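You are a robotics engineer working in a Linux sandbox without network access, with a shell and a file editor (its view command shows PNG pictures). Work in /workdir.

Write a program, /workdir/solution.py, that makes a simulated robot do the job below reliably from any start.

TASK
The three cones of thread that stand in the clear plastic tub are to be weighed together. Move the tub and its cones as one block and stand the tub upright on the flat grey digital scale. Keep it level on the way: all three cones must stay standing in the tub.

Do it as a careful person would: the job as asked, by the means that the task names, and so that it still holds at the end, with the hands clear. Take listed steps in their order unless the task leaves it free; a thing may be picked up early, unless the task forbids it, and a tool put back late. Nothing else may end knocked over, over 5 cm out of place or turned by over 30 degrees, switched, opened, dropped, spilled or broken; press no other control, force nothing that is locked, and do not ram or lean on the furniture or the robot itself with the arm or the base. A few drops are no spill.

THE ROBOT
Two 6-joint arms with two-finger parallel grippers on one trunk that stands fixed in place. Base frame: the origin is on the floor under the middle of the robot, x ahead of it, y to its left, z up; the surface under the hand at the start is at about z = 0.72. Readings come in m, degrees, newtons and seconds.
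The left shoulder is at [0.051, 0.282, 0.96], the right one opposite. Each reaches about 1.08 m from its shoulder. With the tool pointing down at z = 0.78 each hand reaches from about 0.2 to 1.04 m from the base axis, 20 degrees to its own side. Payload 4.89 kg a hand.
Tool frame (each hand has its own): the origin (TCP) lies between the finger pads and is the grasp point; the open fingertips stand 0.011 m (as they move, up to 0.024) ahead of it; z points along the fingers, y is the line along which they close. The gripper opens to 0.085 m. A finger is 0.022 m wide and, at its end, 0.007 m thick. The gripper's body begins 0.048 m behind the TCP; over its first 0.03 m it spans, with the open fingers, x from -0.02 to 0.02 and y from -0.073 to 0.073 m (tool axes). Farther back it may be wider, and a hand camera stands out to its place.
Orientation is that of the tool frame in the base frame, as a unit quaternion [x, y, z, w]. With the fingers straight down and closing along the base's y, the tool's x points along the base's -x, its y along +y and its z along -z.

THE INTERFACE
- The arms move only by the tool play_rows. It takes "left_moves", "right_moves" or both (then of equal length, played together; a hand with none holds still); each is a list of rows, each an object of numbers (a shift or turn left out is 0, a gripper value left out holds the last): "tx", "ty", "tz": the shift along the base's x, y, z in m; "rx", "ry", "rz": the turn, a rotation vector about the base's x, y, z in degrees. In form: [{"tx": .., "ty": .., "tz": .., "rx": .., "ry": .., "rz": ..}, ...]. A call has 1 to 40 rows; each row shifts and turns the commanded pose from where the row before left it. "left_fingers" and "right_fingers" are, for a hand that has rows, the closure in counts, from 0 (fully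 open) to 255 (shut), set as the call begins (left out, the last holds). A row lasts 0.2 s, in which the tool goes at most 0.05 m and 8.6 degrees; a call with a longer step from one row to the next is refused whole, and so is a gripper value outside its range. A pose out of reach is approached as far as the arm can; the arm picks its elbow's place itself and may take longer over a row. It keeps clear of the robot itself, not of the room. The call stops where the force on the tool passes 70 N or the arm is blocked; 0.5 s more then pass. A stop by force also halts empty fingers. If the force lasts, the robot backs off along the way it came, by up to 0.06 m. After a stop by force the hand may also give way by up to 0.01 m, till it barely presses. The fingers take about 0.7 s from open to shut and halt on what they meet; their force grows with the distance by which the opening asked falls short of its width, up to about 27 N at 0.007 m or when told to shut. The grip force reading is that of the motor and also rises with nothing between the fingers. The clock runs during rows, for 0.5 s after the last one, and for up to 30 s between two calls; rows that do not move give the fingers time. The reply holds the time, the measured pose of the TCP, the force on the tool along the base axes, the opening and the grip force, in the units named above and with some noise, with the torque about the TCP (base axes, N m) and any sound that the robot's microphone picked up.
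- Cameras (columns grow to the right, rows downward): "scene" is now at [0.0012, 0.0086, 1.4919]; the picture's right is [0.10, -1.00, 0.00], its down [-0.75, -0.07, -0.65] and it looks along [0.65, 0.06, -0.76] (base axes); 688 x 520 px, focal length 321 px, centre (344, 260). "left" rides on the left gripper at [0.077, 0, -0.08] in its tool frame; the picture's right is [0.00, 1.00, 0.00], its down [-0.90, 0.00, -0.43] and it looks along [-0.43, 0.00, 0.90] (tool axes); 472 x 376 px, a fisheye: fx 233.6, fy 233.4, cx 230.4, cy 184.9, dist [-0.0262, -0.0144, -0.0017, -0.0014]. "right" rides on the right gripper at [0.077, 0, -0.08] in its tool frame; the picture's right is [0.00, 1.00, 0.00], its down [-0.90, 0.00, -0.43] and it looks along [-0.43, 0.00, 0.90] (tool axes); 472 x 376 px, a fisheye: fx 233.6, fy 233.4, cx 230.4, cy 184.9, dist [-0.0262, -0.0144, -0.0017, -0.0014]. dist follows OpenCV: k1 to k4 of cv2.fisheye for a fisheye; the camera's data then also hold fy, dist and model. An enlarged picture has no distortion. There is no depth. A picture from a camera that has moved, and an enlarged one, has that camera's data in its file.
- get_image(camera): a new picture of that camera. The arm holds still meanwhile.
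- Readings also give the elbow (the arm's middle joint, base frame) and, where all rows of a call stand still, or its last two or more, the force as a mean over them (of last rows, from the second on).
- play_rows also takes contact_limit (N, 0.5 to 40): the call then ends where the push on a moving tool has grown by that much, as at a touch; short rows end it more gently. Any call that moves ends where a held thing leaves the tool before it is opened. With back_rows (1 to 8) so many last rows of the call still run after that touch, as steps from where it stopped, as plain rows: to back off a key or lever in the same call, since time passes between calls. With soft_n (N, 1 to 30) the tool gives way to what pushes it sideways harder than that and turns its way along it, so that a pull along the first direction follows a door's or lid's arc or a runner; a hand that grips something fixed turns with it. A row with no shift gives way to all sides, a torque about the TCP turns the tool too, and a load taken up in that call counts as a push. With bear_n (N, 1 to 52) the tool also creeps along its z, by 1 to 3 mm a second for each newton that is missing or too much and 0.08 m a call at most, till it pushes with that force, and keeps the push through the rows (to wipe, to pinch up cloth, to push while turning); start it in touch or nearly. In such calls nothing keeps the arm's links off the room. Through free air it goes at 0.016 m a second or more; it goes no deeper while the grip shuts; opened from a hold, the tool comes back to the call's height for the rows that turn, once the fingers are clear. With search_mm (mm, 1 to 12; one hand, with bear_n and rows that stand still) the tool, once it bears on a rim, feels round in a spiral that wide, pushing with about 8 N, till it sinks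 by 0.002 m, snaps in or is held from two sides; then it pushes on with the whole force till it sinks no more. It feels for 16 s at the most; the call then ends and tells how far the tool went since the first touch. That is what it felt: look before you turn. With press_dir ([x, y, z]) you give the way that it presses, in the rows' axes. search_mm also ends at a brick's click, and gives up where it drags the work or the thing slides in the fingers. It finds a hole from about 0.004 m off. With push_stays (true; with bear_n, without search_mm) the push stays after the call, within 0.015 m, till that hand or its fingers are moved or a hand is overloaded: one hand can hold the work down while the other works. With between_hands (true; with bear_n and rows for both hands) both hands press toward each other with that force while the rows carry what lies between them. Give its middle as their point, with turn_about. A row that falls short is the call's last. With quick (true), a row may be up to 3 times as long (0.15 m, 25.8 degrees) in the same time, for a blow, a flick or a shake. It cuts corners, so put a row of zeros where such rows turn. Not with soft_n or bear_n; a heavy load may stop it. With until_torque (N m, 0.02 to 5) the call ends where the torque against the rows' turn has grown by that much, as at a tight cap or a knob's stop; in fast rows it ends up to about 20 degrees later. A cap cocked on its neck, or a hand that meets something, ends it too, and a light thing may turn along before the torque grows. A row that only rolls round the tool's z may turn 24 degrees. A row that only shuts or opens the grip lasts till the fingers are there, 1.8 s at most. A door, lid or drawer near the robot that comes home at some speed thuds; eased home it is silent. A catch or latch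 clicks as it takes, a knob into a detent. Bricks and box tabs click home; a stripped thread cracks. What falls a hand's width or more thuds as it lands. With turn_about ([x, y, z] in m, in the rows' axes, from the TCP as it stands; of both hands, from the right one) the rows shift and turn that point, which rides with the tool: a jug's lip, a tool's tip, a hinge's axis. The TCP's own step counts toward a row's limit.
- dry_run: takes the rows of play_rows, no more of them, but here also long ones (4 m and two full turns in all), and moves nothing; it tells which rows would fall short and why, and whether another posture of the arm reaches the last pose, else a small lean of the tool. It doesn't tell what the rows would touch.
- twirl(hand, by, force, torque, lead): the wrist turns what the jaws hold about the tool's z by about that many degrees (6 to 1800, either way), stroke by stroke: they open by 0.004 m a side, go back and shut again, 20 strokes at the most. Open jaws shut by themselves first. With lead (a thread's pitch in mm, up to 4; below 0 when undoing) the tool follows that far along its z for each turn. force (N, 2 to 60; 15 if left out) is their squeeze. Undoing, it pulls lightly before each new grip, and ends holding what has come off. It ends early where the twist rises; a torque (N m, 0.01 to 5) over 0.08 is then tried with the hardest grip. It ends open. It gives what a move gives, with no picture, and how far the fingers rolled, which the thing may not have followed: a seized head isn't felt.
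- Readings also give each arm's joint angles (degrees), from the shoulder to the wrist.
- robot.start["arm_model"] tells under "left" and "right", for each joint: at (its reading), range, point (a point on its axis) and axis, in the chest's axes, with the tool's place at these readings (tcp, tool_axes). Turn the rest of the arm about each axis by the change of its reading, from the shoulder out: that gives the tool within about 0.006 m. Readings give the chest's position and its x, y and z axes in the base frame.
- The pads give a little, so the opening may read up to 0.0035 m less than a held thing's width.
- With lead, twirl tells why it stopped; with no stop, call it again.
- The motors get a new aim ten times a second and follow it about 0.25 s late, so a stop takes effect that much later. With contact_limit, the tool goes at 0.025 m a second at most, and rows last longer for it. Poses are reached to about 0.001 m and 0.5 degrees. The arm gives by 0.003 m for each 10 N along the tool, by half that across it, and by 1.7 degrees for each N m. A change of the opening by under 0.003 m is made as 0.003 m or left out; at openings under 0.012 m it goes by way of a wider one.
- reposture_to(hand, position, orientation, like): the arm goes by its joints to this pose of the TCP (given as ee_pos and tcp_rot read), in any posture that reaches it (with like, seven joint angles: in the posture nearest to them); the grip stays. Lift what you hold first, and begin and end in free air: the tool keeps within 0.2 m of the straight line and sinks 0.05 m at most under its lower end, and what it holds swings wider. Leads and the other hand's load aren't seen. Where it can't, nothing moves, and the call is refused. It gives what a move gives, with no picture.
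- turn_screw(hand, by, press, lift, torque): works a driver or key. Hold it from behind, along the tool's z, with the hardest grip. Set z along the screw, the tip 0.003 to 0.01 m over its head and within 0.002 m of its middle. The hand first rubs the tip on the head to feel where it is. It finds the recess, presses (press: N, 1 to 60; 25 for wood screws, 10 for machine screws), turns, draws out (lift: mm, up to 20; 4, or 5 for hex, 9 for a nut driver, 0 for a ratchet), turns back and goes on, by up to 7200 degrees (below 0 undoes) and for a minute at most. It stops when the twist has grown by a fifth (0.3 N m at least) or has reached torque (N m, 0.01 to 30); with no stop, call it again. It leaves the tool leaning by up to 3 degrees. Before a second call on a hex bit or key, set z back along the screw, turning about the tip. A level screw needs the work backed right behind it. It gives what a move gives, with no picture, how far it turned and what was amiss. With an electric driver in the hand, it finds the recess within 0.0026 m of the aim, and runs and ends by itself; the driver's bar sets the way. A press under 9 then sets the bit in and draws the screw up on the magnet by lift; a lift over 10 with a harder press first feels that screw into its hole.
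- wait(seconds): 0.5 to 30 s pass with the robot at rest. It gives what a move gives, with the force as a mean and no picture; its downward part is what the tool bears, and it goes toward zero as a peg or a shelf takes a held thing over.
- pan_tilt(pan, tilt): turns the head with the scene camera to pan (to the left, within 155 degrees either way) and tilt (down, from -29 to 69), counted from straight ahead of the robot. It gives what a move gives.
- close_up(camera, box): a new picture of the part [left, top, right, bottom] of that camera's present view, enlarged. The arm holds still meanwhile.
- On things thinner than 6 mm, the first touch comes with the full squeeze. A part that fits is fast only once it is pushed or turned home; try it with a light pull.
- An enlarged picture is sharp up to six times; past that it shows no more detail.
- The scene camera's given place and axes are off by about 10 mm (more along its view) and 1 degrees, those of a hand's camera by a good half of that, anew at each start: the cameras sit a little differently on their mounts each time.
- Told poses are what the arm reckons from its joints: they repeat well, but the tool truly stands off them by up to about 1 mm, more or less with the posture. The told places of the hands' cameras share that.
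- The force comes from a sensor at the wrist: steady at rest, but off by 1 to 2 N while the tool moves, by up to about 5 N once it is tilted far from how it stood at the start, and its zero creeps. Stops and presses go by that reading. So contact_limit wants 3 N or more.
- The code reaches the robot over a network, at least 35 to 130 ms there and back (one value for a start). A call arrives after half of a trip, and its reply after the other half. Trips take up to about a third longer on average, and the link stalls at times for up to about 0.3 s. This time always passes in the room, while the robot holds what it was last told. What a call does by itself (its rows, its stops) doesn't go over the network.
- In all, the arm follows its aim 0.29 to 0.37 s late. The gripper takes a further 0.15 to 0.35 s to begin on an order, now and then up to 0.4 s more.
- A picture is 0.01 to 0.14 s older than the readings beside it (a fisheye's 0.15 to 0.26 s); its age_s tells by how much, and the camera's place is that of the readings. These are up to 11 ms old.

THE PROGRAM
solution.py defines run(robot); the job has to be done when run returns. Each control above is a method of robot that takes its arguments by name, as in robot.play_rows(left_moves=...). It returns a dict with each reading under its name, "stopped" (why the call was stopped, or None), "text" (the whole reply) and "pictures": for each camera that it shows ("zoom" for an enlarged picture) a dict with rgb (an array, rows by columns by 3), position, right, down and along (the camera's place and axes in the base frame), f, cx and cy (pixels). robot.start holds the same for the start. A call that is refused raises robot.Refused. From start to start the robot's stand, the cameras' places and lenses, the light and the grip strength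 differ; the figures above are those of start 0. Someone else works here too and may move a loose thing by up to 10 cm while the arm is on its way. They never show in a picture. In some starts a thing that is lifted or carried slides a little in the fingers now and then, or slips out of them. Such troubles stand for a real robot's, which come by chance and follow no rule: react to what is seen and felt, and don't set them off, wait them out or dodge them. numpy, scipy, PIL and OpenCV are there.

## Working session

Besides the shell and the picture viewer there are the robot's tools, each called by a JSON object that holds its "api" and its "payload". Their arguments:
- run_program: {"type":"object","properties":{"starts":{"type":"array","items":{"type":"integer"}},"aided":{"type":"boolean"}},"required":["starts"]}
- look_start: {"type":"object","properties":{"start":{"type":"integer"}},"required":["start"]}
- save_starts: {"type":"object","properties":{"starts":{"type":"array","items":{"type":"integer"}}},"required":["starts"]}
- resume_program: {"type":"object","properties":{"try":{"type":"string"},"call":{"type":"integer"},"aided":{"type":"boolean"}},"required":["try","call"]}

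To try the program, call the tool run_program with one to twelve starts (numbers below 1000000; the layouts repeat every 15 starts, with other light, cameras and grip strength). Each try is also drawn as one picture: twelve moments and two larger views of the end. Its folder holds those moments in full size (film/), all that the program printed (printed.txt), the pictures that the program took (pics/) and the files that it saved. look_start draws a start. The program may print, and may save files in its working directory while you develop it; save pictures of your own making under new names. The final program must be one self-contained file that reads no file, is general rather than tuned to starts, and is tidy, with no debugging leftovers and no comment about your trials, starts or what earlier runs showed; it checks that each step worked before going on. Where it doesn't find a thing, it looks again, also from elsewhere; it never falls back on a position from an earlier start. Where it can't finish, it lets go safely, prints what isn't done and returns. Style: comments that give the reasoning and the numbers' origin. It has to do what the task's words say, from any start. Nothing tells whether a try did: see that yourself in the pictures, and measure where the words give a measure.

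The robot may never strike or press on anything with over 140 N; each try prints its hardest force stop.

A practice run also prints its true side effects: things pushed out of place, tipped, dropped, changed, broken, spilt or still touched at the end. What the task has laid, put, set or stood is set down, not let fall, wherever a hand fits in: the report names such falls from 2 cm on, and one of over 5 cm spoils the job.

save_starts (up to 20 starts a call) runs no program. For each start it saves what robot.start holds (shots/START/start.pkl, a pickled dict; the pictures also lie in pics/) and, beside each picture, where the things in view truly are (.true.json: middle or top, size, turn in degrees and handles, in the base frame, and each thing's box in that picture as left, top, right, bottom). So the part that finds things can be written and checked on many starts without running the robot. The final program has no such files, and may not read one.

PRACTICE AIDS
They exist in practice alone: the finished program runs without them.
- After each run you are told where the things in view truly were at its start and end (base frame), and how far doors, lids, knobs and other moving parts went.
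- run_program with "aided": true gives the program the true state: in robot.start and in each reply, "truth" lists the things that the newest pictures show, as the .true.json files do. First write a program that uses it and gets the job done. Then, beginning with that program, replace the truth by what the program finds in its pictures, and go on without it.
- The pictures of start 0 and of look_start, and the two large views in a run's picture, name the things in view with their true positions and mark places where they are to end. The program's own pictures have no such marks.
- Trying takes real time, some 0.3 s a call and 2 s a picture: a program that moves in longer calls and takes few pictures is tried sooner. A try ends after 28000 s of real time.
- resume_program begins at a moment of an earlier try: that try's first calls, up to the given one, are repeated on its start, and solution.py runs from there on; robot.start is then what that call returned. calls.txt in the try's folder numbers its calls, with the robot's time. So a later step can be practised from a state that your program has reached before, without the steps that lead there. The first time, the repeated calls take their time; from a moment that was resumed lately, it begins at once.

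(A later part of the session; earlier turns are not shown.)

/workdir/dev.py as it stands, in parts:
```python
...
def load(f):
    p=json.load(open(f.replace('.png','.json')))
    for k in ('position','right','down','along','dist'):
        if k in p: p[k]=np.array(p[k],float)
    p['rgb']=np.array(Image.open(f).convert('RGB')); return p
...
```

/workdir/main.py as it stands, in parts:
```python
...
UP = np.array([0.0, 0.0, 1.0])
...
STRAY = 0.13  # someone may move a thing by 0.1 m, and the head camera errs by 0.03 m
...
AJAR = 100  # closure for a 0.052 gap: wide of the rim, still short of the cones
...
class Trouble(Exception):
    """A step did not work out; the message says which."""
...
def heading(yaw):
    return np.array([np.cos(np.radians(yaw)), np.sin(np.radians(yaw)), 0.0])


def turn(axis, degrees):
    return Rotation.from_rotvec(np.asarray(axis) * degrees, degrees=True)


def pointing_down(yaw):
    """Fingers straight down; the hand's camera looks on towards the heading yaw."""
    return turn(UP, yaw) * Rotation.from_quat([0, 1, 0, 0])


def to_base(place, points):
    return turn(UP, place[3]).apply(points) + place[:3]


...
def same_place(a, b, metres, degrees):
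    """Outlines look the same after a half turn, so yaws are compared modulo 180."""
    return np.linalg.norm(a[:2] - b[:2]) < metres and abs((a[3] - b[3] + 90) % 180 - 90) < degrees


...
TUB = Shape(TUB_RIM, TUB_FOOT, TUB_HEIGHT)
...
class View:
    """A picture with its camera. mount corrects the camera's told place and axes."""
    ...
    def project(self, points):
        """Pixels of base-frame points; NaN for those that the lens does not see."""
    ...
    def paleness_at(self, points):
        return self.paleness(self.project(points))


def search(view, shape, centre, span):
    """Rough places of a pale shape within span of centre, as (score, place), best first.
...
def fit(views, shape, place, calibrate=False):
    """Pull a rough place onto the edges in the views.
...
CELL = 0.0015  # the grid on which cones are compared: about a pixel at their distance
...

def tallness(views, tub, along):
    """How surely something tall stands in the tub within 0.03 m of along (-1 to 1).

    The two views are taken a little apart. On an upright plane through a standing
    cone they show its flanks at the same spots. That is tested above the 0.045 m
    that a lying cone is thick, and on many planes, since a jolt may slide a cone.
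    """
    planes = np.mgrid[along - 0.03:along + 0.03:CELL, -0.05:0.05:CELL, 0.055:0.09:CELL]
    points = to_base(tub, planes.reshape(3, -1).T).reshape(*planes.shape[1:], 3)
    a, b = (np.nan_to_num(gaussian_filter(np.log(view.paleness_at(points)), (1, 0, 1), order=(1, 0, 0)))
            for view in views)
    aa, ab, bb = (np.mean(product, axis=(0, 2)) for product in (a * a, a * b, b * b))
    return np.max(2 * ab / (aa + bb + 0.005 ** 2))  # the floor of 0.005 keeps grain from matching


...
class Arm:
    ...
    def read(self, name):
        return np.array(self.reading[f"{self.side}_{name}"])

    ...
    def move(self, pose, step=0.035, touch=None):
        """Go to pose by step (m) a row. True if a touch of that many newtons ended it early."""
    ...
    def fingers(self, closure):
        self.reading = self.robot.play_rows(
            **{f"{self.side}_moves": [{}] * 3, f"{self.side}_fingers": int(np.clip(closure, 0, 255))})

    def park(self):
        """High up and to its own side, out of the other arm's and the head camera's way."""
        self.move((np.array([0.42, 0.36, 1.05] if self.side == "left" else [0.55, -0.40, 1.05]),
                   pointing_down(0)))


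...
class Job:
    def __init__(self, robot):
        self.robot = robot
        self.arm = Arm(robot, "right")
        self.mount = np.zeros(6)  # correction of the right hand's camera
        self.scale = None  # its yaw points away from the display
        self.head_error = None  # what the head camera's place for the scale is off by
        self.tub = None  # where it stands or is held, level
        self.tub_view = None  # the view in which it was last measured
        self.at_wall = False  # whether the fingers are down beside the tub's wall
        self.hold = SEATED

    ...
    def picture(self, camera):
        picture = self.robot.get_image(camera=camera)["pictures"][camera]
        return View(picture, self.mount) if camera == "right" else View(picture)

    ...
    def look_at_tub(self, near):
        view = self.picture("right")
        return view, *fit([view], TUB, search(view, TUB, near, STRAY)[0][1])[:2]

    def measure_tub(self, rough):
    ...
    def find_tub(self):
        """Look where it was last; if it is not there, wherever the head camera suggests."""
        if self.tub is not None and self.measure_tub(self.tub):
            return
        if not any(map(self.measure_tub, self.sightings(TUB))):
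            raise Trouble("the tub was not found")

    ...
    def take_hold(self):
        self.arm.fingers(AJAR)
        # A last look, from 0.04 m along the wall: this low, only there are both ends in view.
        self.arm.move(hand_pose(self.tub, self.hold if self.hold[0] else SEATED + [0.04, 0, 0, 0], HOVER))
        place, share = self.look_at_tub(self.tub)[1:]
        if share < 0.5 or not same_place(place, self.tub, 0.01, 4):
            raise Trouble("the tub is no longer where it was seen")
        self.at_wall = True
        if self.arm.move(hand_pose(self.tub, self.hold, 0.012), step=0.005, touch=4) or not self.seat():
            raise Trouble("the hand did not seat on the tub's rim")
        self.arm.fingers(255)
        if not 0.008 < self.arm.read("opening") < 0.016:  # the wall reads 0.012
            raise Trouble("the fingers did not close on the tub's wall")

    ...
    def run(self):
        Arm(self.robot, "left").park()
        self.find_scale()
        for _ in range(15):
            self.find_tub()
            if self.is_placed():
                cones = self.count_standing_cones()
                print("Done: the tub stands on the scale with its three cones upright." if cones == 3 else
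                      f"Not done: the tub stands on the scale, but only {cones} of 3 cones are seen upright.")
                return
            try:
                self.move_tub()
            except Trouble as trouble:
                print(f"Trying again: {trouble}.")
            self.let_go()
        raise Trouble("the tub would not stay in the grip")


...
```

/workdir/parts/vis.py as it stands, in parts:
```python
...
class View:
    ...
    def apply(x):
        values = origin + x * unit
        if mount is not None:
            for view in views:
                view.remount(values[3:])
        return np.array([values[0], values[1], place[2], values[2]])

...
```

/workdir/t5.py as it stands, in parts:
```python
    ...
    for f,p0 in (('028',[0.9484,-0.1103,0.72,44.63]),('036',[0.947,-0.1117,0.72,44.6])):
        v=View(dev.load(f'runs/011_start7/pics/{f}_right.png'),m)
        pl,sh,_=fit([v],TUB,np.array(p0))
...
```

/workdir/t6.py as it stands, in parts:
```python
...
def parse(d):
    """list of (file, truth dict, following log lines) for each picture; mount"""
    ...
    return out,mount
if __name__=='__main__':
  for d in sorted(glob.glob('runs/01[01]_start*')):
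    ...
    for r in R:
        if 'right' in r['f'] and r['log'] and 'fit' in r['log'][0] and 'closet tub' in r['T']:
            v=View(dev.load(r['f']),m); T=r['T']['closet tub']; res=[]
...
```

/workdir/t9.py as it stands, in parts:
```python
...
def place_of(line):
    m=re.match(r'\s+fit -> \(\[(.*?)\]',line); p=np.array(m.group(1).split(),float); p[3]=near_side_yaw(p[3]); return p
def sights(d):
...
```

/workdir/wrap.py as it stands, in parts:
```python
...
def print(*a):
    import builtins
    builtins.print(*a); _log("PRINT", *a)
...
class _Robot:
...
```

View /tmp/m.png

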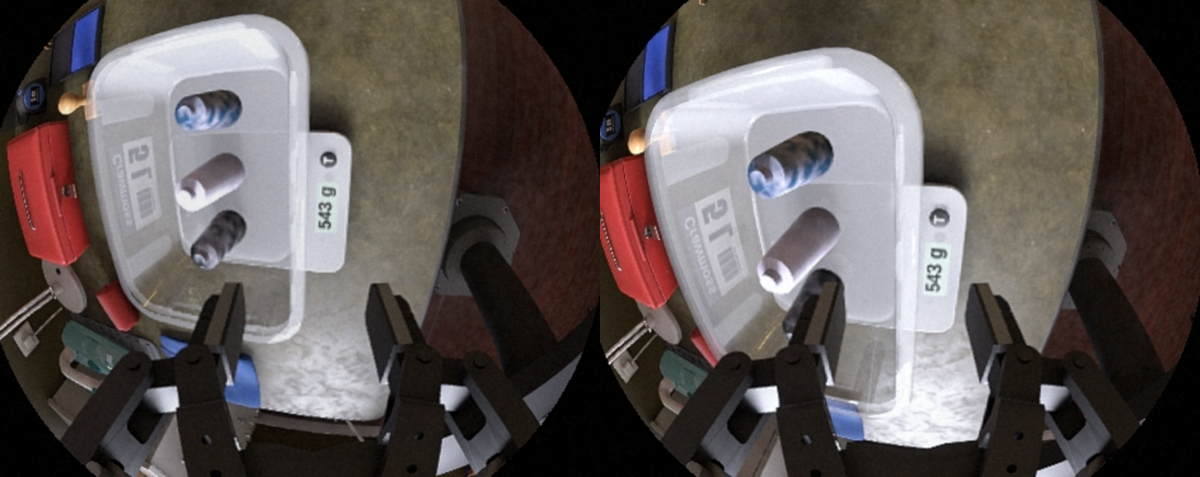

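```bash
cd /workdir; cat > t11.py <<'E'
from t6 import *
from multiprocessing import Pool
def work(d):
    out=[]
    try: R,m=parse(d)
    except Exception as e: return [f'{d} {e}']
    n=0
    for r in R:
        if 'right' in r['f'] and r['log'] and 'search' in r['log'][0] and 'closet tub' in r['T'] and not re.search(r'fit -> .*, \[.+\]\)', ' '.join(r['log'])):
            n+=1
            if n>7: break
            v=View(dev.load(r['f']),m); T=r['T']['closet tub']
            res=[]
            # expected place: true, or off as if the tub had been moved from there
            for off in ([0,0],[0.03,0],[-0.03,0],[0.1,0],[-0.1,0],[0,0.03],[0,-0.06]):
                near=T.copy(); near[:3]=to_base(T,[off[0],off[1],0])
                C=[near]+[p for s,p in search(v,TUB,near,STRAY)]
                F=[fit([v],TUB,c)[:2] for c in C]
                pl,sh=max(F,key=lambda f:f[1])
                wrong=[s for p,s in F if not same_place(p,T,0.012,4)]
                res.append('%.2f/%.2f %4.1f'%(sh,max(wrong+[0]),1000*np.linalg.norm((pl-T)[:2])))
            out.append(r['f'][5:].replace('/pics','').replace('_right.png','')+' h%.2f y%3d '%(r['pos'][2]-T[2],T[3])+' | '.join(res))
    return out
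if __name__=='__main__':
    with Pool(8) as P:
        for o in P.map(work,sorted(glob.glob('runs/02[0-9]_start*')+glob.glob('runs/016_start*'))): print('\n'.join(o))
E
nproc; time python3 t11.py
```

```text
2
016_start0/021 h0.23 y 45 0.91/0.59  3.8 | 0.91/0.61  3.8 | 0.91/0.64  3.8 | 0.91/0.54  3.8 | 0.91/0.39  3.8 | 0.91/0.61  3.8 | 0.91/0.62  3.8
016_start0/024 h0.23 y 45 0.93/0.46  2.5 | 0.93/0.62  2.5 | 0.93/0.25  2.5 | 0.93/0.45  2.5 | 0.93/0.36  2.5 | 0.93/0.57  2.5 | 0.93/0.46  2.5
016_start0/077 h0.23 y135 0.93/0.38  1.6 | 0.93/0.52  1.7 | 0.91/0.57  1.7 | 0.93/0.43  1.7 | 0.93/0.43  1.7 | 0.93/0.30  1.7 | 0.93/0.38  1.7
016_start0/128 h0.23 y135 0.95/0.41  1.1 | 0.95/0.66  1.2 | 0.95/0.68  1.1 | 0.95/0.50  1.2 | 0.95/0.43  1.2 | 0.95/0.43  1.2 | 0.95/0.45  1.1
016_start1/023 h0.23 y 45 0.89/0.32  3.7 | 0.89/0.59  3.7 | 0.89/0.50  3.7 | 0.89/0.43  3.7 | 0.89/0.38  3.7 | 0.89/0.41  3.7 | 0.89/0.30  3.7
016_start1/117 h0.23 y137 0.80/0.41  3.0 | 0.80/0.43  3.1 | 0.80/0.52  3.1 | 0.80/0.46  3.1 | 0.80/0.36  3.1 | 0.80/0.39  3.0 | 0.80/0.46  3.1
016_start1/145 h0.23 y136 0.88/0.41  2.6 | 0.88/0.50  2.6 | 0.88/0.59  2.6 | 0.88/0.38  2.6 | 0.88/0.38  2.5 | 0.88/0.48  2.5 | 0.88/0.46  2.6
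016_start2/021 h0.23 y 45 0.89/0.45  0.5 | 0.89/0.62  0.5 | 0.89/0.41  0.4 | 0.89/0.61  0.5 | 0.89/0.43  0.5 | 0.89/0.50  0.5 | 0.89/0.30  0.5
016_start2/102 h0.23 y136 0.95/0.48  1.7 | 0.95/0.57  1.6 | 0.95/0.64  1.7 | 0.95/0.57  1.6 | 0.95/0.43  1.7 | 0.95/0.50  1.6 | 0.95/0.46  1.7
016_start2/130 h0.23 y135 0.93/0.41  0.5 | 0.93/0.55  0.5 | 0.93/0.66  0.5 | 0.93/0.57  0.5 | 0.93/0.41  0.4 | 0.93/0.48  0.4 | 0.93/0.41  0.4
016_start6/021 h0.23 y 45 0.88/0.36  2.5 | 0.88/0.55  2.5 | 0.88/0.61  2.5 | 0.88/0.48  2.5 | 0.88/0.43  2.5 | 0.88/0.36  2.5 | 0.88/0.36  2.5
016_start6/024 h0.23 y 45 0.91/0.38  1.1 | 0.91/0.61  1.1 | 0.91/0.38  1.1 | 0.91/0.46  1.1 | 0.91/0.39  1.1 | 0.91/0.41  1.1 | 0.91/0.29  1.0
016_start6/106 h0.23 y136 0.93/0.48  2.0 | 0.93/0.52  2.0 | 0.93/0.62  2.0 | 0.93/0.39  1.9 | 0.93/0.38  1.9 | 0.93/0.50  2.0 | 0.93/0.50  2.0
016_start6/132 h0.23 y135 0.95/0.41  1.1 | 0.95/0.57  1.1 | 0.95/0.64  1.2 | 0.95/0.48  1.2 | 0.95/0.43  1.2 | 0.95/0.45  1.2 | 0.95/0.41  1.2
016_start7/023 h0.23 y 45 0.93/0.48  0.4 | 0.93/0.68  0.4 | 0.93/0.50  0.4 | 0.93/0.45  0.4 | 0.93/0.36  0.4 | 0.93/0.45  0.5 | 0.93/0.48  0.4
016_start7/112 h0.23 y135 0.95/0.45  1.0 | 0.95/0.55  1.0 | 0.95/0.62  1.0 | 0.95/0.52  1.0 | 0.95/0.43  1.0 | 0.95/0.48  1.0 | 0.95/0.50  1.0
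016_start7/140 h0.23 y135 0.95/0.50  1.1 | 0.95/0.64  1.1 | 0.95/0.66  1.1 | 0.93/0.50  1.0 | 0.95/0.48  1.1 | 0.95/0.48  1.1 | 0.95/0.52  1.1
016_start9/021 h0.23 y 45 0.86/0.25  4.0 | 0.86/0.55  4.0 | 0.86/0.48  4.0 | 0.86/0.46  4.0 | 0.86/0.39  4.0 | 0.86/0.36  4.0 | 0.86/0.36  4.1
016_start9/111 h0.23 y135 0.84/0.41  2.3 | 0.84/0.45  2.3 | 0.84/0.41  2.3 | 0.84/0.43  2.3 | 0.84/0.38  2.3 | 0.84/0.39  2.3 | 0.84/0.45  2.3
016_start9/139 h0.23 y135 0.80/0.45  2.6 | 0.80/0.46  2.6 | 0.80/0.52  2.6 | 0.80/0.34  2.6 | 0.80/0.38  2.6 | 0.80/0.39  2.6 | 0.80/0.41  2.6
020_start0/021 h0.23 y 45 0.93/0.59  2.7 | 0.93/0.61  2.7 | 0.93/0.59  2.8 | 0.93/0.48  2.7 | 0.93/0.39  2.7 | 0.93/0.57  2.8 | 0.93/0.59  2.8
020_start0/024 h0.23 y 45 0.93/0.41  1.8 | 0.93/0.66  1.8 | 0.93/0.23  1.9 | 0.93/0.43  1.9 | 0.93/0.39  1.9 | 0.93/0.50  2.0 | 0.93/0.50  1.9
020_start0/029 h0.17 y 45 0.89/0.29  1.8 | 0.89/0.70  1.8 | 0.89/0.80  1.8 | 0.89/0.39  1.8 | 0.89/0.32  1.8 | 0.89/0.39  1.8 | 0.89/0.27  1.8
020_start0/111 h0.23 y135 0.95/0.45  1.4 | 0.95/0.64  1.4 | 0.95/0.68  1.5 | 0.95/0.46  1.4 | 0.95/0.45  1.5 | 0.95/0.50  1.5 | 0.95/0.48  1.5
020_start0/129 h0.23 y135 0.95/0.43  2.2 | 0.95/0.64  2.2 | 0.95/0.66  2.2 | 0.95/0.39  2.2 | 0.95/0.45  2.2 | 0.95/0.46  2.1 | 0.95/0.46  2.2
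020_start0/143 h0.23 y135 0.95/0.46  2.7 | 0.95/0.59  2.7 | 0.95/0.66  2.7 | 0.95/0.48  2.7 | 0.95/0.45  2.7 | 0.95/0.46  2.7 | 0.95/0.45  2.6
020_start1/023 h0.23 y 45 0.89/0.39  4.1 | 0.89/0.59  4.1 | 0.89/0.41  4.1 | 0.89/0.48  4.1 | 0.89/0.39  4.1 | 0.89/0.52  4.1 | 0.89/0.34  4.1
020_start1/028 h0.17 y 45 0.86/0.34  2.5 | 0.86/0.70  2.5 | 0.86/0.68  2.6 | 0.86/0.38  2.6 | 0.86/0.39  2.6 | 0.86/0.52  2.6 | 0.86/0.36  2.5
020_start1/105 h0.23 y136 0.82/0.38  2.0 | 0.82/0.46  2.0 | 0.82/0.55  2.0 | 0.82/0.39  2.0 | 0.82/0.30  2.0 | 0.82/0.41  2.0 | 0.82/0.41  2.0
020_start1/119 h0.23 y136 0.82/0.41  1.9 | 0.82/0.46  2.0 | 0.82/0.55  2.0 | 0.82/0.41  2.0 | 0.82/0.34  2.0 | 0.82/0.43  2.0 | 0.82/0.41  2.0
020_start1/132 h0.23 y136 0.82/0.36  3.0 | 0.82/0.48  2.9 | 0.82/0.55  2.9 | 0.82/0.41  2.9 | 0.82/0.43  3.0 | 0.82/0.41  2.9 | 0.82/0.46  3.0
020_start35/021 h0.23 y 45 0.86/0.43  4.1 | 0.86/0.62  4.1 | 0.86/0.59  4.1 | 0.86/0.52  4.1 | 0.86/0.39  4.1 | 0.86/0.30  4.1 | 0.86/0.46  4.1
020_start35/025 h0.23 y 45 0.91/0.34  1.0 | 0.91/0.64  1.0 | 0.91/0.59  1.1 | 0.91/0.48  1.0 | 0.91/0.43  1.1 | 0.91/0.34  1.0 | 0.91/0.39  1.0
020_start35/029 h0.16 y 45 0.82/0.32  1.7 | 0.82/0.68  1.7 | 0.82/0.70  1.7 | 0.82/0.39  1.7 | 0.82/0.36  1.7 | 0.82/0.32  1.7 | 0.82/0.34  1.7
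020_start35/101 h0.23 y135 0.93/0.34  1.7 | 0.93/0.57  1.6 | 0.93/0.64  1.6 | 0.93/0.50  1.6 | 0.93/0.46  1.6 | 0.93/0.39  1.6 | 0.93/0.48  1.7
020_start35/116 h0.23 y135 0.95/0.41  1.9 | 0.95/0.59  1.9 | 0.95/0.62  1.9 | 0.95/0.46  1.9 | 0.95/0.41  1.9 | 0.95/0.41  2.0 | 0.95/0.45  1.9
020_start35/130 h0.23 y135 0.95/0.46  2.0 | 0.95/0.57  2.0 | 0.95/0.62  1.9 | 0.95/0.41  2.0 | 0.95/0.43  2.0 | 0.95/0.45  2.0 | 0.95/0.48  1.9
020_start9/021 h0.23 y 45 0.84/0.25  4.1 | 0.82/0.55  4.1 | 0.82/0.57  4.1 | 0.82/0.48  4.1 | 0.84/0.41  4.1 | 0.84/0.38  4.1 | 0.84/0.32  4.1
020_start9/026 h0.17 y 45 0.75/0.34  2.4 | 0.75/0.55  2.4 | 0.75/0.70  2.4 | 0.75/0.36  2.4 | 0.75/0.34  2.4 | 0.77/0.34  2.4 | 0.77/0.34  2.4
020_start9/101 h0.23 y135 0.80/0.41  3.7 | 0.80/0.50  3.7 | 0.80/0.52  3.7 | 0.80/0.41  3.8 | 0.80/0.43  3.7 | 0.80/0.41  3.7 | 0.80/0.48  3.7
020_start9/120 h0.23 y135 0.84/0.36  4.3 | 0.84/0.54  4.3 | 0.84/0.50  4.3 | 0.84/0.45  4.2 | 0.84/0.32  4.3 | 0.84/0.41  4.3 | 0.84/0.50  4.2
020_start9/134 h0.23 y135 0.88/0.29  3.0 | 0.88/0.54  3.0 | 0.88/0.55  3.0 | 0.88/0.43  3.0 | 0.88/0.45  3.1 | 0.88/0.41  3.1 | 0.88/0.48  3.1
021_start1/023 h0.23 y 45 0.89/0.34  3.8 | 0.89/0.57  3.8 | 0.89/0.62  3.8 | 0.89/0.38  3.8 | 0.89/0.38  3.8 | 0.89/0.57  3.8 | 0.89/0.34  3.8
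021_start1/027 h0.16 y 45 0.77/0.50  5.0 | 0.77/0.50  5.0 | 0.77/0.68  4.9 | 0.77/0.36  5.0 | 0.77/0.52  5.0 | 0.77/0.48  5.0 | 0.77/0.48  5.0
021_start1/046 h0.16 y 43 0.71/0.41  4.8 | 0.55/0.55 19.3 | 0.50/0.50 30.2 | 0.36/0.36 27.3 | 0.48/0.48 112.1 | 0.43/0.43 35.8 | 0.39/0.39 27.3
021_start1/049 h0.23 y 43 0.88/0.36  5.0 | 0.88/0.62  5.0 | 0.88/0.54  4.9 | 0.88/0.55  4.9 | 0.88/0.48  4.9 | 0.88/0.52  4.9 | 0.88/0.38  4.9
021_start1/055 h0.23 y 43 0.82/0.45  5.2 | 0.82/0.66  5.1 | 0.84/0.61  5.2 | 0.84/0.41  5.2 | 0.84/0.46  5.1 | 0.82/0.45  5.1 | 0.84/0.50  5.2
021_start1/061 h0.17 y 43 0.79/0.48  3.1 | 0.79/0.50  3.0 | 0.79/0.57  3.1 | 0.79/0.45  3.1 | 0.79/0.46  3.1 | 0.79/0.54  3.1 | 0.79/0.46  3.1
021_start1/077 h0.23 y 43 0.89/0.39  3.9 | 0.89/0.61  3.9 | 0.89/0.62  4.0 | 0.89/0.43  4.0 | 0.89/0.38  4.0 | 0.89/0.39  4.0 | 0.89/0.34  4.0
021_start4/023 h0.23 y 45 0.91/0.39  2.2 | 0.91/0.62  2.2 | 0.91/0.61  2.2 | 0.91/0.48  2.2 | 0.91/0.41  2.2 | 0.91/0.50  2.2 | 0.91/0.36  2.2
021_start4/027 h0.16 y 45 0.86/0.34  2.3 | 0.86/0.68  2.3 | 0.86/0.75  2.3 | 0.86/0.46  2.4 | 0.86/0.38  2.4 | 0.86/0.38  2.4 | 0.86/0.34  2.4
021_start4/046 h0.16 y 44 0.57/0.38  3.9 | 0.57/0.55  3.9 | 0.57/0.54  3.9 | 0.57/0.46  3.9 | 0.57/0.20  3.9 | 0.57/0.43  3.9 | 0.57/0.38  3.9
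021_start4/049 h0.23 y 44 0.91/0.46  5.3 | 0.91/0.61  5.4 | 0.91/0.66  5.4 | 0.91/0.55  5.3 | 0.91/0.36  5.4 | 0.91/0.46  5.4 | 0.91/0.45  5.4
021_start4/054 h0.23 y 44 0.86/0.45  1.2 | 0.86/0.66  1.2 | 0.86/0.73  1.2 | 0.86/0.46  1.2 | 0.86/0.43  1.2 | 0.86/0.48  1.2 | 0.86/0.45  1.2
021_start4/059 h0.17 y 44 0.80/0.36  1.7 | 0.80/0.71  1.7 | 0.80/0.71  1.7 | 0.80/0.41  1.7 | 0.80/0.38  1.7 | 0.80/0.41  1.7 | 0.80/0.36  1.7
021_start4/075 h0.23 y 44 0.93/0.46  1.6 | 0.93/0.70  1.7 | 0.93/0.59  1.7 | 0.93/0.46  1.6 | 0.93/0.38  1.7 | 0.93/0.48  1.7 | 0.93/0.45  1.7
021_start5/021 h0.23 y 45 0.89/0.41  2.6 | 0.89/0.66  2.6 | 0.89/0.59  2.7 | 0.89/0.57  2.6 | 0.89/0.38  2.6 | 0.89/0.36  2.6 | 0.89/0.45  2.7
021_start5/025 h0.16 y 45 0.88/0.41  0.5 | 0.88/0.68  0.6 | 0.88/0.79  0.6 | 0.88/0.34  0.6 | 0.88/0.38  0.6 | 0.88/0.41  0.6 | 0.88/0.46  0.6
021_start5/044 h0.16 y 45 0.55/0.45  4.0 | 0.54/0.50  7.4 | 0.54/0.54 92.7 | 0.48/0.48 32.4 | 0.45/0.45 86.7 | 0.54/0.54 93.1 | 0.57/0.39  4.0
021_start5/047 h0.23 y 45 0.88/0.61  1.3 | 0.86/0.61  1.2 | 0.88/0.68  1.2 | 0.88/0.61  1.3 | 0.88/0.34  1.2 | 0.88/0.59  1.2 | 0.88/0.55  1.2
021_start5/051 h0.23 y 45 0.88/0.50  3.8 | 0.88/0.66  3.9 | 0.88/0.64  3.8 | 0.88/0.54  3.8 | 0.88/0.39  3.8 | 0.88/0.61  3.9 | 0.88/0.50  3.8
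021_start5/055 h0.17 y 45 0.80/0.45  1.5 | 0.82/0.66  1.5 | 0.82/0.61  1.5 | 0.80/0.50  1.5 | 0.80/0.38  1.5 | 0.80/0.48  1.5 | 0.80/0.45  1.5
021_start5/126 h0.23 y136 0.93/0.50  1.2 | 0.93/0.59  1.3 | 0.91/0.62  1.3 | 0.93/0.57  1.3 | 0.91/0.43  1.2 | 0.93/0.41  1.3 | 0.93/0.57  1.3
022_start0/021 h0.23 y 45 0.93/0.64  0.9 | 0.93/0.64  0.9 | 0.93/0.64  0.9 | 0.93/0.41  0.9 | 0.93/0.41  0.9 | 0.93/0.64  0.9 | 0.93/0.57  0.9
022_start0/025 h0.23 y 45 0.93/0.39  1.8 | 0.93/0.59  1.8 | 0.93/0.43  1.9 | 0.93/0.48  1.8 | 0.93/0.38  1.9 | 0.93/0.48  1.9 | 0.93/0.39  1.9
022_start0/029 h0.17 y 45 0.88/0.30  1.3 | 0.88/0.66  1.3 | 0.88/0.80  1.3 | 0.88/0.38  1.3 | 0.88/0.32  1.3 | 0.88/0.39  1.3 | 0.88/0.27  1.3
022_start0/077 h0.23 y135 0.93/0.43  1.4 | 0.93/0.54  1.5 | 0.93/0.57  1.5 | 0.93/0.50  1.4 | 0.93/0.41  1.5 | 0.93/0.41  1.4 | 0.93/0.45  1.4
022_start0/081 h0.17 y135 0.77/0.50  0.9 | 0.77/0.43  0.9 | 0.77/0.55  0.9 | 0.77/0.45  0.9 | 0.77/0.45  0.9 | 0.77/0.61  0.9 | 0.77/0.45  0.9
022_start0/126 h0.23 y135 0.95/0.34  1.7 | 0.95/0.66  1.7 | 0.95/0.68  1.7 | 0.95/0.54  1.7 | 0.95/0.41  1.7 | 0.95/0.45  1.7 | 0.95/0.48  1.7
022_start2/021 h0.23 y 45 0.89/0.38  1.2 | 0.89/0.62  1.3 | 0.89/0.64  1.2 | 0.89/0.57  1.2 | 0.89/0.41  1.2 | 0.89/0.41  1.2 | 0.89/0.36  1.2
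022_start2/026 h0.16 y 45 0.88/0.38  0.9 | 0.88/0.73  0.9 | 0.88/0.77  0.9 | 0.88/0.43  0.9 | 0.88/0.43  0.9 | 0.88/0.57  0.9 | 0.88/0.41  0.9
022_start2/108 h0.23 y136 0.93/0.41  1.1 | 0.93/0.54  1.1 | 0.93/0.71  1.1 | 0.93/0.48  1.1 | 0.93/0.38  1.1 | 0.93/0.54  1.1 | 0.93/0.46  1.1
022_start2/112 h0.16 y136 0.86/0.45  0.9 | 0.86/0.57  1.0 | 0.86/0.54  0.9 | 0.86/0.30  0.9 | 0.86/0.39  0.9 | 0.86/0.50  0.9 | 0.86/0.43  1.0
022_start2/131 h0.23 y135 0.95/0.46  1.0 | 0.95/0.61  1.1 | 0.95/0.71  1.0 | 0.95/0.54  1.0 | 0.95/0.41  1.0 | 0.95/0.50  1.0 | 0.95/0.41  1.1
022_start7/023 h0.23 y 45 0.91/0.48  3.4 | 0.91/0.62  3.5 | 0.91/0.66  3.5 | 0.91/0.45  3.5 | 0.91/0.38  3.4 | 0.91/0.55  3.4 | 0.91/0.50  3.5
022_start7/028 h0.16 y 45 0.80/0.50  0.8 | 0.80/0.62  0.8 | 0.82/0.68  0.8 | 0.80/0.52  0.8 | 0.82/0.34  0.8 | 0.80/0.50  0.8 | 0.80/0.32  0.9
022_start7/113 h0.23 y135 0.95/0.43  0.4 | 0.95/0.61  0.3 | 0.95/0.55  0.4 | 0.95/0.54  0.3 | 0.95/0.46  0.4 | 0.95/0.55  0.3 | 0.95/0.50  0.4
022_start7/117 h0.16 y135 0.66/0.61  1.7 | 0.68/0.59  1.7 | 0.62/0.62 59.4 | 0.66/0.57  1.7 | 0.62/0.62 59.4 | 0.64/0.62  1.7 | 0.64/0.64 59.5
022_start7/120 h0.23 y135 0.93/0.45  0.6 | 0.93/0.66  0.5 | 0.93/0.66  0.5 | 0.93/0.50  0.4 | 0.93/0.45  0.5 | 0.93/0.48  0.5 | 0.93/0.46  0.5
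022_start7/125 h0.16 y135 0.80/0.61  1.9 | 0.80/0.61  1.9 | 0.80/0.59  1.4 | 0.80/0.62  1.9 | 0.80/0.59  1.6 | 0.59/0.59 18.5 | 0.59/0.59 59.9
022_start7/128 h0.23 y135 0.93/0.48  1.0 | 0.93/0.73  1.0 | 0.93/0.55  1.0 | 0.93/0.59  1.0 | 0.93/0.57  1.1 | 0.93/0.46  1.0 | 0.93/0.45  1.0
real	0m46.286s
user	1m29.131s
sys	0m0.479s
```

```bash
cd /workdir; python3 - <<'E'
s=open('main.py').read()
def rep(a,b):
    global s
    assert s.count(a)==1,a
    s=s.replace(a,b)
rep('''        view = self.picture("right")
        return view, *fit([view], TUB, search(view, TUB, near, STRAY)[0][1])[:2]
''','''        """A new view, the tub's place that fits it best and that fit's share."""
        view = self.picture("right")
        guesses = [near] + [place for _, place in search(view, TUB, near, STRAY)]
        return view, *max((fit([view], TUB, guess)[:2] for guess in guesses), key=lambda found: found[1])
''')
rep('''        place, share = self.look_at_tub(self.tub)[1:]
        if share < 0.5 or not same_place(place, self.tub, 0.01, 4):
            raise Trouble("the tub is no longer where it was seen")
''','''        place, share = self.look_at_tub(self.tub)[1:]
        # The fingers hide much of it, so a doubt is dropped once the higher view has denied it.
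        denied = self.doubted is not None and same_place(self.doubted, self.tub, 0.005, 2)
        if not denied and (share < 0.5 or not same_place(place, self.tub, 0.01, 4)):
            self.doubted = self.tub.copy()
            raise Trouble("the tub seems to have been moved")
''')
rep('''        self.at_wall = False  # whether the fingers are down beside the tub's wall
''','''        self.doubted = None  # a place of the tub that the last look before a grip did not confirm
        self.at_wall = False  # whether the fingers are down beside the tub's wall
''')
rep('''raise Trouble("the tub would not stay in the grip")''','''raise Trouble("15 attempts did not get it there")''')
open('main.py','w').write(s)
E
cat > t12.py <<'E'
from t6 import *
import pickle
D=[]
for d in sorted(glob.glob('runs/02[0-9]_start*')):
    R,m=parse(d)
    for i,r in enumerate(R):
        if any('tallness' in l for l in r['log']):
            p=R[i-1]
            fits=[l for l in p['log'] if 'fit ->' in l]
            best=max(fits,key=lambda l:float(re.search(r'\], ([\d.]+),',l).group(1)))
            tub=np.array(re.search(r'\(\[(.*?)\]',best).group(1).split(),float)
            D.append((r['f'],[View(dev.load(x['f']),m) for x in (p,r)],tub))
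def tall(views,tub,along,sig,z0,z1,w,rgb,floor,both=False):
    planes = np.mgrid[along - w:along + w:CELL, -0.05:0.05:CELL, z0:z1:CELL]
    points = to_base(tub, planes.reshape(3, -1).T).reshape(*planes.shape[1:], 3)
    A=[]
    for v in views:
        px=np.nan_to_num(v.project(points),nan=-9)-0.5
        ch=[v.picture['rgb'][...,k]+12.0 for k in range(3)] if rgb else [v.pale]
        A.append(np.array([np.nan_to_num(gaussian_filter(np.log(map_coordinates(c,[px[...,1],px[...,0]],order=1,cval=np.nan)),(sig,0,sig),order=(1,0,0))) for c in ch]))
    a,b=A
    aa, ab, bb = (np.mean(p, axis=(0,1,3)) for p in (a * a, a * b, b * b))
    return np.max(2 * ab / (aa + bb + floor ** 2))
V=[(1,.055,.09,.03,0,.005),(1.5,.055,.09,.03,0,.005),(2,.055,.09,.03,0,.004),(1.5,.05,.08,.03,0,.005),(1.5,.055,.09,.03,0,.01),(1.5,.06,.09,.025,1,.005)]
for f,views,tub in D:
    print(f[5:].replace('/pics','')[:-10].ljust(16),' | '.join(' '.join('%.2f'%tall(views,tub,a,*v) for a in (-.07,0,.07)) for v in V))
E
python3 t12.py
```

```text
020_start0/113   0.79 0.66 0.66 | 0.85 0.76 0.70 | 0.90 0.82 0.74 | 0.87 0.71 0.73 | 0.85 0.75 0.69 | 0.86 0.79 0.86
020_start0/131   0.82 0.09 0.70 | 0.87 0.09 0.79 | 0.91 0.13 0.85 | 0.85 0.10 0.73 | 0.86 0.04 0.78 | 0.89 0.10 0.91
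020_start0/146   0.21 0.07 0.77 | 0.26 0.08 0.82 | 0.34 0.10 0.86 | 0.41 0.08 0.77 | 0.18 0.04 0.81 | 0.32 0.08 0.87
020_start1/107   0.74 0.69 0.66 | 0.80 0.77 0.69 | 0.86 0.82 0.74 | 0.81 0.77 0.73 | 0.80 0.74 0.69 | 0.83 0.77 0.70
020_start1/121   0.74 0.66 0.63 | 0.82 0.72 0.70 | 0.87 0.78 0.77 | 0.80 0.75 0.79 | 0.81 0.70 0.70 | 0.85 0.77 0.75
020_start1/134   0.87 0.74 0.76 | 0.91 0.81 0.81 | 0.93 0.85 0.86 | 0.90 0.79 0.83 | 0.90 0.78 0.80 | 0.93 0.80 0.82
020_start35/103  0.77 0.65 0.72 | 0.82 0.72 0.78 | 0.86 0.78 0.83 | 0.82 0.70 0.77 | 0.82 0.70 0.78 | 0.85 0.79 0.81
020_start35/118  0.79 0.71 0.71 | 0.85 0.78 0.78 | 0.90 0.84 0.84 | 0.85 0.76 0.76 | 0.85 0.77 0.78 | 0.89 0.82 0.79
020_start35/132  0.50 0.52 0.70 | 0.62 0.62 0.75 | 0.70 0.69 0.81 | 0.78 0.59 0.80 | 0.56 0.61 0.74 | 0.65 0.73 0.82
020_start9/103   0.87 0.65 0.72 | 0.90 0.74 0.78 | 0.93 0.81 0.84 | 0.89 0.73 0.81 | 0.89 0.71 0.77 | 0.92 0.74 0.84
020_start9/122   0.81 0.67 0.51 | 0.86 0.75 0.56 | 0.90 0.79 0.62 | 0.84 0.74 0.64 | 0.85 0.72 0.53 | 0.88 0.72 0.53
020_start9/136   0.77 0.02 0.49 | 0.83 0.01 0.55 | 0.87 0.02 0.60 | 0.90 0.01 0.63 | 0.82 0.00 0.52 | 0.86 0.01 0.53
021_start1/153   0.88 0.86 0.82 | 0.91 0.89 0.85 | 0.93 0.91 0.87 | 0.92 0.87 0.84 | 0.90 0.86 0.84 | 0.93 0.89 0.88
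021_start4/167   0.63 0.61 0.59 | 0.70 0.66 0.64 | 0.75 0.73 0.68 | 0.65 0.68 0.71 | 0.70 0.65 0.61 | 0.80 0.75 0.67
021_start5/128   0.76 0.78 0.65 | 0.83 0.85 0.70 | 0.89 0.89 0.77 | 0.82 0.84 0.70 | 0.82 0.83 0.70 | 0.84 0.86 0.77
022_start0/128   0.79 0.68 0.70 | 0.86 0.77 0.74 | 0.91 0.83 0.78 | 0.87 0.75 0.79 | 0.85 0.76 0.73 | 0.88 0.80 0.88
022_start2/133   0.70 0.78 0.64 | 0.78 0.85 0.70 | 0.84 0.90 0.76 | 0.78 0.85 0.70 | 0.77 0.83 0.69 | 0.81 0.87 0.77
```

```bash
cd /workdir; cat > t13.py <<'E'
exec(open('t12.py').read().split('def tall')[0])
from scipy.ndimage import uniform_filter1d
def tall(views,tub,along,sig,z0,z1,rad,w,floor,slide=0.025):
    planes = np.mgrid[along - slide-rad-w:along + slide+rad+w:CELL, -0.04:0.04:CELL, z0:z1:CELL]
    points = to_base(tub, planes.reshape(3, -1).T).reshape(*planes.shape[1:], 3)
    a, b = (np.nan_to_num(gaussian_filter(np.log(view.paleness_at(points)), (sig, 0, sig), order=(1, 0, 0))) for view in views)
    n=int(round(2*w/CELL)); k=int(round(2*rad/CELL))
    aa, ab, bb = (uniform_filter1d(np.mean(p, axis=2),n,axis=0)[n//2:-(n//2)] for p in (a * a, a * b, b * b))
    c=2 * ab / (aa + bb + floor ** 2)
    return np.minimum(c[k:],c[:-k]).max()
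V=[(1,.055,.085,.015,.006,.005),(1.5,.055,.085,.015,.006,.005),(1.5,.055,.085,.015,.009,.005),(1.5,.05,.08,.016,.006,.01),(1.5,.06,.09,.014,.009,.005),(2,.055,.09,.015,.009,.005)]
for f,views,tub in D:
    print(f[5:].replace('/pics','')[:-10].ljust(16),' | '.join(' '.join('%.2f'%tall(views,tub,a,*v) for a in (-.07,0,.07)) for v in V))
E
python3 t13.py
```

```text
020_start0/113   0.88 0.88 0.87 | 0.92 0.90 0.91 | 0.91 0.86 0.89 | 0.90 0.86 0.85 | 0.89 0.85 0.90 | 0.92 0.83 0.89
020_start0/131   0.83 0.18 0.80 | 0.88 0.17 0.83 | 0.88 0.17 0.81 | 0.82 0.07 0.74 | 0.91 0.17 0.88 | 0.92 0.16 0.85
020_start0/146   0.39 0.20 0.80 | 0.40 0.18 0.85 | 0.38 0.18 0.82 | 0.16 0.06 0.78 | 0.40 0.18 0.88 | 0.41 0.17 0.85
020_start1/107   0.86 0.72 0.88 | 0.91 0.81 0.92 | 0.88 0.79 0.91 | 0.90 0.76 0.91 | 0.86 0.78 0.91 | 0.89 0.85 0.92
020_start1/121   0.85 0.82 0.89 | 0.92 0.83 0.92 | 0.89 0.82 0.90 | 0.89 0.81 0.90 | 0.88 0.77 0.91 | 0.90 0.79 0.91
020_start1/134   0.90 0.87 0.88 | 0.93 0.89 0.91 | 0.93 0.85 0.91 | 0.91 0.86 0.89 | 0.93 0.83 0.89 | 0.92 0.85 0.92
020_start35/103  0.84 0.62 0.88 | 0.89 0.67 0.90 | 0.89 0.70 0.79 | 0.88 0.71 0.88 | 0.86 0.77 0.78 | 0.89 0.79 0.79
020_start35/118  0.85 0.69 0.82 | 0.90 0.70 0.83 | 0.89 0.79 0.73 | 0.85 0.68 0.81 | 0.90 0.79 0.76 | 0.93 0.83 0.78
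020_start35/132  0.84 0.57 0.85 | 0.89 0.65 0.89 | 0.84 0.63 0.81 | 0.85 0.72 0.86 | 0.79 0.66 0.82 | 0.87 0.73 0.81
020_start9/103   0.84 0.75 0.81 | 0.89 0.85 0.89 | 0.92 0.82 0.86 | 0.72 0.80 0.84 | 0.94 0.80 0.91 | 0.94 0.85 0.91
020_start9/122   0.86 0.50 0.24 | 0.92 0.62 0.32 | 0.91 0.70 0.35 | 0.86 0.53 0.29 | 0.90 0.75 0.34 | 0.91 0.78 0.33
020_start9/136   0.88 0.04 0.35 | 0.91 0.02 0.41 | 0.92 0.01 0.47 | 0.87 0.00 0.39 | 0.91 0.02 0.46 | 0.88 0.01 0.47
021_start1/153   0.87 0.79 0.81 | 0.90 0.85 0.85 | 0.89 0.90 0.87 | 0.86 0.79 0.86 | 0.90 0.91 0.86 | 0.91 0.92 0.86
021_start4/167   0.85 0.62 0.90 | 0.88 0.65 0.93 | 0.81 0.64 0.91 | 0.88 0.69 0.91 | 0.90 0.69 0.90 | 0.86 0.74 0.91
021_start5/128   0.77 0.90 0.67 | 0.88 0.94 0.75 | 0.85 0.93 0.72 | 0.79 0.90 0.67 | 0.87 0.94 0.73 | 0.91 0.94 0.74
022_start0/128   0.88 0.90 0.90 | 0.92 0.92 0.93 | 0.91 0.86 0.90 | 0.82 0.83 0.87 | 0.91 0.87 0.92 | 0.93 0.85 0.90
022_start2/133   0.81 0.90 0.82 | 0.89 0.95 0.87 | 0.85 0.91 0.76 | 0.84 0.90 0.87 | 0.87 0.92 0.77 | 0.88 0.92 0.78
```

```bash
cd /workdir; cat > exp_tip.py <<'E'

def run(robot):
    raw = robot
    robot = _Robot(robot)
    job = Job(robot); job.run()
    arm = job.arm
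    k = int(abs(robot.start["right_ee_pos"][0]) * 1e4) % 4
    import pickle
    data = []
    def collect():
        arm.fingers(AJAR); job.find_tub()
        p, r = arm.aim; pics = {}
        for d in (-0.04, 0.0, 0.025, 0.05, 0.08):
            try: arm.move((p + d * heading(job.tub[3]), r))
            except Trouble as t: print(t)
            rep = robot.get_image(camera="right"); pics[d] = rep["pictures"]["right"]
            if d == 0: truth = [(t["centre"], t["tilt"]) for t in rep["truth"] if "cone" in t["name"]]
        data.append((job.tub.copy(), job.mount, pics, truth)); pickle.dump(data, open("tip.pkl", "wb"))
    collect()
    tub = job.tub.copy()
    for i, x in enumerate([(0, -0.07), (0.07, 0), (-0.07, 0.07), (0, 0.07)][k]):
      try:
        arm.fingers(AJAR)
        rot = pointing_down(tub[3] - 90)
        p0 = np.array([x, 0, 0.072])
        arm.move((to_base(tub, p0 + [0, 0, 0.1]), rot))
        arm.move((to_base(tub, p0), rot), step=0.01, touch=8)
        arm.fingers(255)
        lean = turn(heading(tub[3]), -45) * rot
        arm.move((to_base(tub, p0 + [0, 0.02, 0.012]), lean))
        arm.fingers(AJAR)
        arm.move((arm.aim[0] - lean.apply([0, 0, 0.06]) + 0.06 * UP, lean))
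      except Trouble as t: print(t)
      arm.move((arm.aim[0] + 0.06 * UP, arm.aim[1]))
      collect()
    arm.park()
E
cat main.py wrap.py exp_tip.py > solution.py
```

```text
(no output)
```

{"api": "run_program", "payload": {"starts": [4,9,35,2], "aided": true}}

```text
start 4: the program ran to its end; ended at 176 s after 153 calls; force stops 0; side effects: thread cone tipped; thread cone tipped; thread cone was pushed out of place; thread cone was pushed out of place; picture: runs/023_start4/film.png
truly, at the start (base frame, m): closet tub middle [0.948, -0.113, 0.776], turned 45.0 degrees; parcel scale pan top [0.727, 0.19, 0.738], turned -45.0 degrees; parcel scale middle [0.714, 0.177, 0.729], turned -45.0 degrees; parcel scale tare button middle [0.692, 0.077, 0.739], slid to -0.0 (shut 0.0, open 0.002); folded baby t-shirt middle [0.541, 0.527, 0.729], turned -44.0 degrees; cone of thread middle [0.898, -0.162, 0.766], turned -45.0 degrees
truly, at the end (base frame, m): closet tub middle [0.732, 0.187, 0.794], turned 135.0 degrees; parcel scale pan top [0.727, 0.19, 0.738], turned -45.0 degrees; folded baby t-shirt middle [0.541, 0.527, 0.729], turned -44.0 degrees; cone of thread middle [0.654, 0.214, 0.761], turned -143.0 degrees
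truly, parts that move: parcel scale tare button slides from 0 (shut) to 2 (open) mm: -0 at the start, -0 to -0 on the way, -0 at the end; cash box key turns from 0 (shut) to 90 (open) degrees: 90 at the start, 90 to 90 on the way, 90 at the end; cash box lid turns from 0 (shut) to 105 (open) degrees: -0 at the start, -0 to -0 on the way, -0 at the end; ink pad lid turns from 0 (shut) to 180 (open) degrees: 180 at the start, 180 to 180 on the way, 180 at the end
Done: the tub stands on the scale with its three cones upright.

start 9: the program ran to its end; ended at 180 s after 149 calls; force stops 0; side effects: thread cone tipped; thread cone was pushed out of place; picture: runs/023_start9/film.png
truly, at the start (base frame, m): closet tub middle [0.877, -0.184, 0.776], turned 45.0 degrees; parcel scale pan top [0.656, 0.119, 0.738], turned -45.0 degrees; parcel scale middle [0.643, 0.106, 0.729], turned -45.0 degrees; parcel scale tare button middle [0.622, 0.006, 0.739], slid to -0.0 (shut 0.0, open 0.002); cone of thread middle [0.827, -0.233, 0.766], turned -45.0 degrees; cone of thread middle [0.877, -0.184, 0.772], turned -45.0 degrees; folded baby t-shirt middle [0.47, 0.456, 0.729], turned -44.0 degrees; rolled socks middle [0.7, 0.46, 0.75], turned -25.0 degrees; cone of thread middle [0.926, -0.134, 0.766], turned -45.0 degrees
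truly, at the end (base frame, m): closet tub middle [0.656, 0.122, 0.794], turned 135.0 degrees; parcel scale pan top [0.656, 0.119, 0.738], turned -45.0 degrees; folded baby t-shirt middle [0.47, 0.456, 0.729], turned -44.0 degrees; cone of thread middle [0.624, 0.187, 0.784], turned 45.0 degrees; rolled socks middle [0.7, 0.46, 0.75], turned -25.0 degrees; cone of thread middle [0.637, 0.098, 0.761], turned -96.0 degrees
truly, parts that move: parcel scale tare button slides from 0 (shut) to 2 (open) mm: -0 at the start, -0 to -0 on the way, -0 at the end; cash box key turns from 0 (shut) to 90 (open) degrees: 90 at the start, 90 to 90 on the way, 90 at the end; cash box lid turns from 0 (shut) to 105 (open) degrees: -0 at the start, -0 to -0 on the way, -0 at the end; ink pad lid turns from 0 (shut) to 180 (open) degrees: 180 at the start, 180 to 180 on the way, 180 at the end
Done: the tub stands on the scale with its three cones upright.

start 35: the program ran to its end; ended at 184 s after 154 calls; force stops 0; side effects: thread cone tipped; thread cone was pushed out of place; picture: runs/023_start35/film.png
truly, at the start (base frame, m): closet tub middle [0.912, -0.148, 0.776], turned 45.0 degrees; parcel scale pan top [0.692, 0.154, 0.738], turned -45.0 degrees; parcel scale middle [0.679, 0.141, 0.729], turned -45.0 degrees; rolled socks middle [0.735, 0.495, 0.75], turned -25.0 degrees; folded baby t-shirt middle [0.506, 0.491, 0.729], turned -44.0 degrees; cone of thread middle [0.863, -0.198, 0.766], turned -45.0 degrees; parcel scale tare button middle [0.657, 0.042, 0.739], slid to -0.0 (shut 0.0, open 0.002); cone of thread middle [0.912, -0.148, 0.772], turned -45.0 degrees; cash box key middle [0.926, 0.364, 0.752], turned to 90.0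 degrees (shut 0.0, open 90.0); cone of thread middle [0.962, -0.099, 0.766], turned -45.0 degrees; cash box lid middle [0.988, 0.422, 0.796], turned to -0.0 degrees (shut 0.0, open 105.0); rubber stamp middle [0.976, 0.212, 0.759], turned -40.0 degrees; battery desk lamp middle [0.821, 0.594, 0.948], turned -45.0 degrees; iron heat dial middle [0.7, 0.714, 0.81], turned to 0.0 degrees (shut 0.0, open 270.0); cash box middle [0.99, 0.424, 0.746], turned -45.0 degrees
truly, at the end (base frame, m): closet tub middle [0.694, 0.15, 0.794], turned 135.0 degrees; parcel scale pan top [0.692, 0.154, 0.738], turned -45.0 degrees; folded baby t-shirt middle [0.506, 0.491, 0.729], turned -44.0 degrees; cone of thread middle [0.645, 0.201, 0.784], turned 45.0 degrees
truly, parts that move: parcel scale tare button slides from 0 (shut) to 2 (open) mm: -0 at the start, -0 to -0 on the way, -0 at the end; cash box key turns from 0 (shut) to 90 (open) degrees: 90 at the start, 90 to 90 on the way, 90 at the end; cash box lid turns from 0 (shut) to 105 (open) degrees: -0 at the start, -0 to -0 on the way, -0 at the end; iron heat dial turns from 0 (shut) to 270 (open) degrees: 0 at the start, 0 to 0 on the way, 0 at the end; ink pad lid turns from 0 (shut) to 180 (open) degrees: 180 at the start, 180 to 180 on the way, 180 at the end
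Done: the tub stands on the scale with its three cones upright.

start 2: the program ran to its end; ended at 184 s after 152 calls; force stops 0; side effects: thread cone tipped; thread cone tipped; thread cone was pushed out of place; thread cone was pushed out of place; picture: runs/023_start2/film.png
truly, at the start (base frame, m): closet tub middle [0.912, -0.148, 0.776], turned 45.0 degrees; parcel scale pan top [0.692, 0.154, 0.738], turned -45.0 degrees; parcel scale middle [0.679, 0.141, 0.729], turned -45.0 degrees; parcel scale tare button middle [0.657, 0.042, 0.739], slid to -0.0 (shut 0.0, open 0.002); folded baby t-shirt middle [0.506, 0.491, 0.729], turned -44.0 degrees; cone of thread middle [0.863, -0.198, 0.766], turned -45.0 degrees
truly, at the end (base frame, m): closet tub middle [0.694, 0.158, 0.794], turned 135.0 degrees; parcel scale pan top [0.692, 0.154, 0.738], turned -45.0 degrees; folded baby t-shirt middle [0.506, 0.491, 0.729], turned -44.0 degrees; cone of thread middle [0.627, 0.174, 0.761], turned -54.0 degrees
truly, parts that move: parcel scale tare button slides from 0 (shut) to 2 (open) mm: -0 at the start, -0 to -0 on the way, -0 at the end; cash box key turns from 0 (shut) to 90 (open) degrees: 90 at the start, 90 to 90 on the way, 90 at the end; cash box lid turns from 0 (shut) to 105 (open) degrees: -0 at the start, -0 to -0 on the way, -0 at the end; ink pad lid turns from 0 (shut) to 180 (open) degrees: 180 at the start, 180 to 180 on the way, 180 at the end
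Done: the tub stands on the scale with its three cones upright.
```

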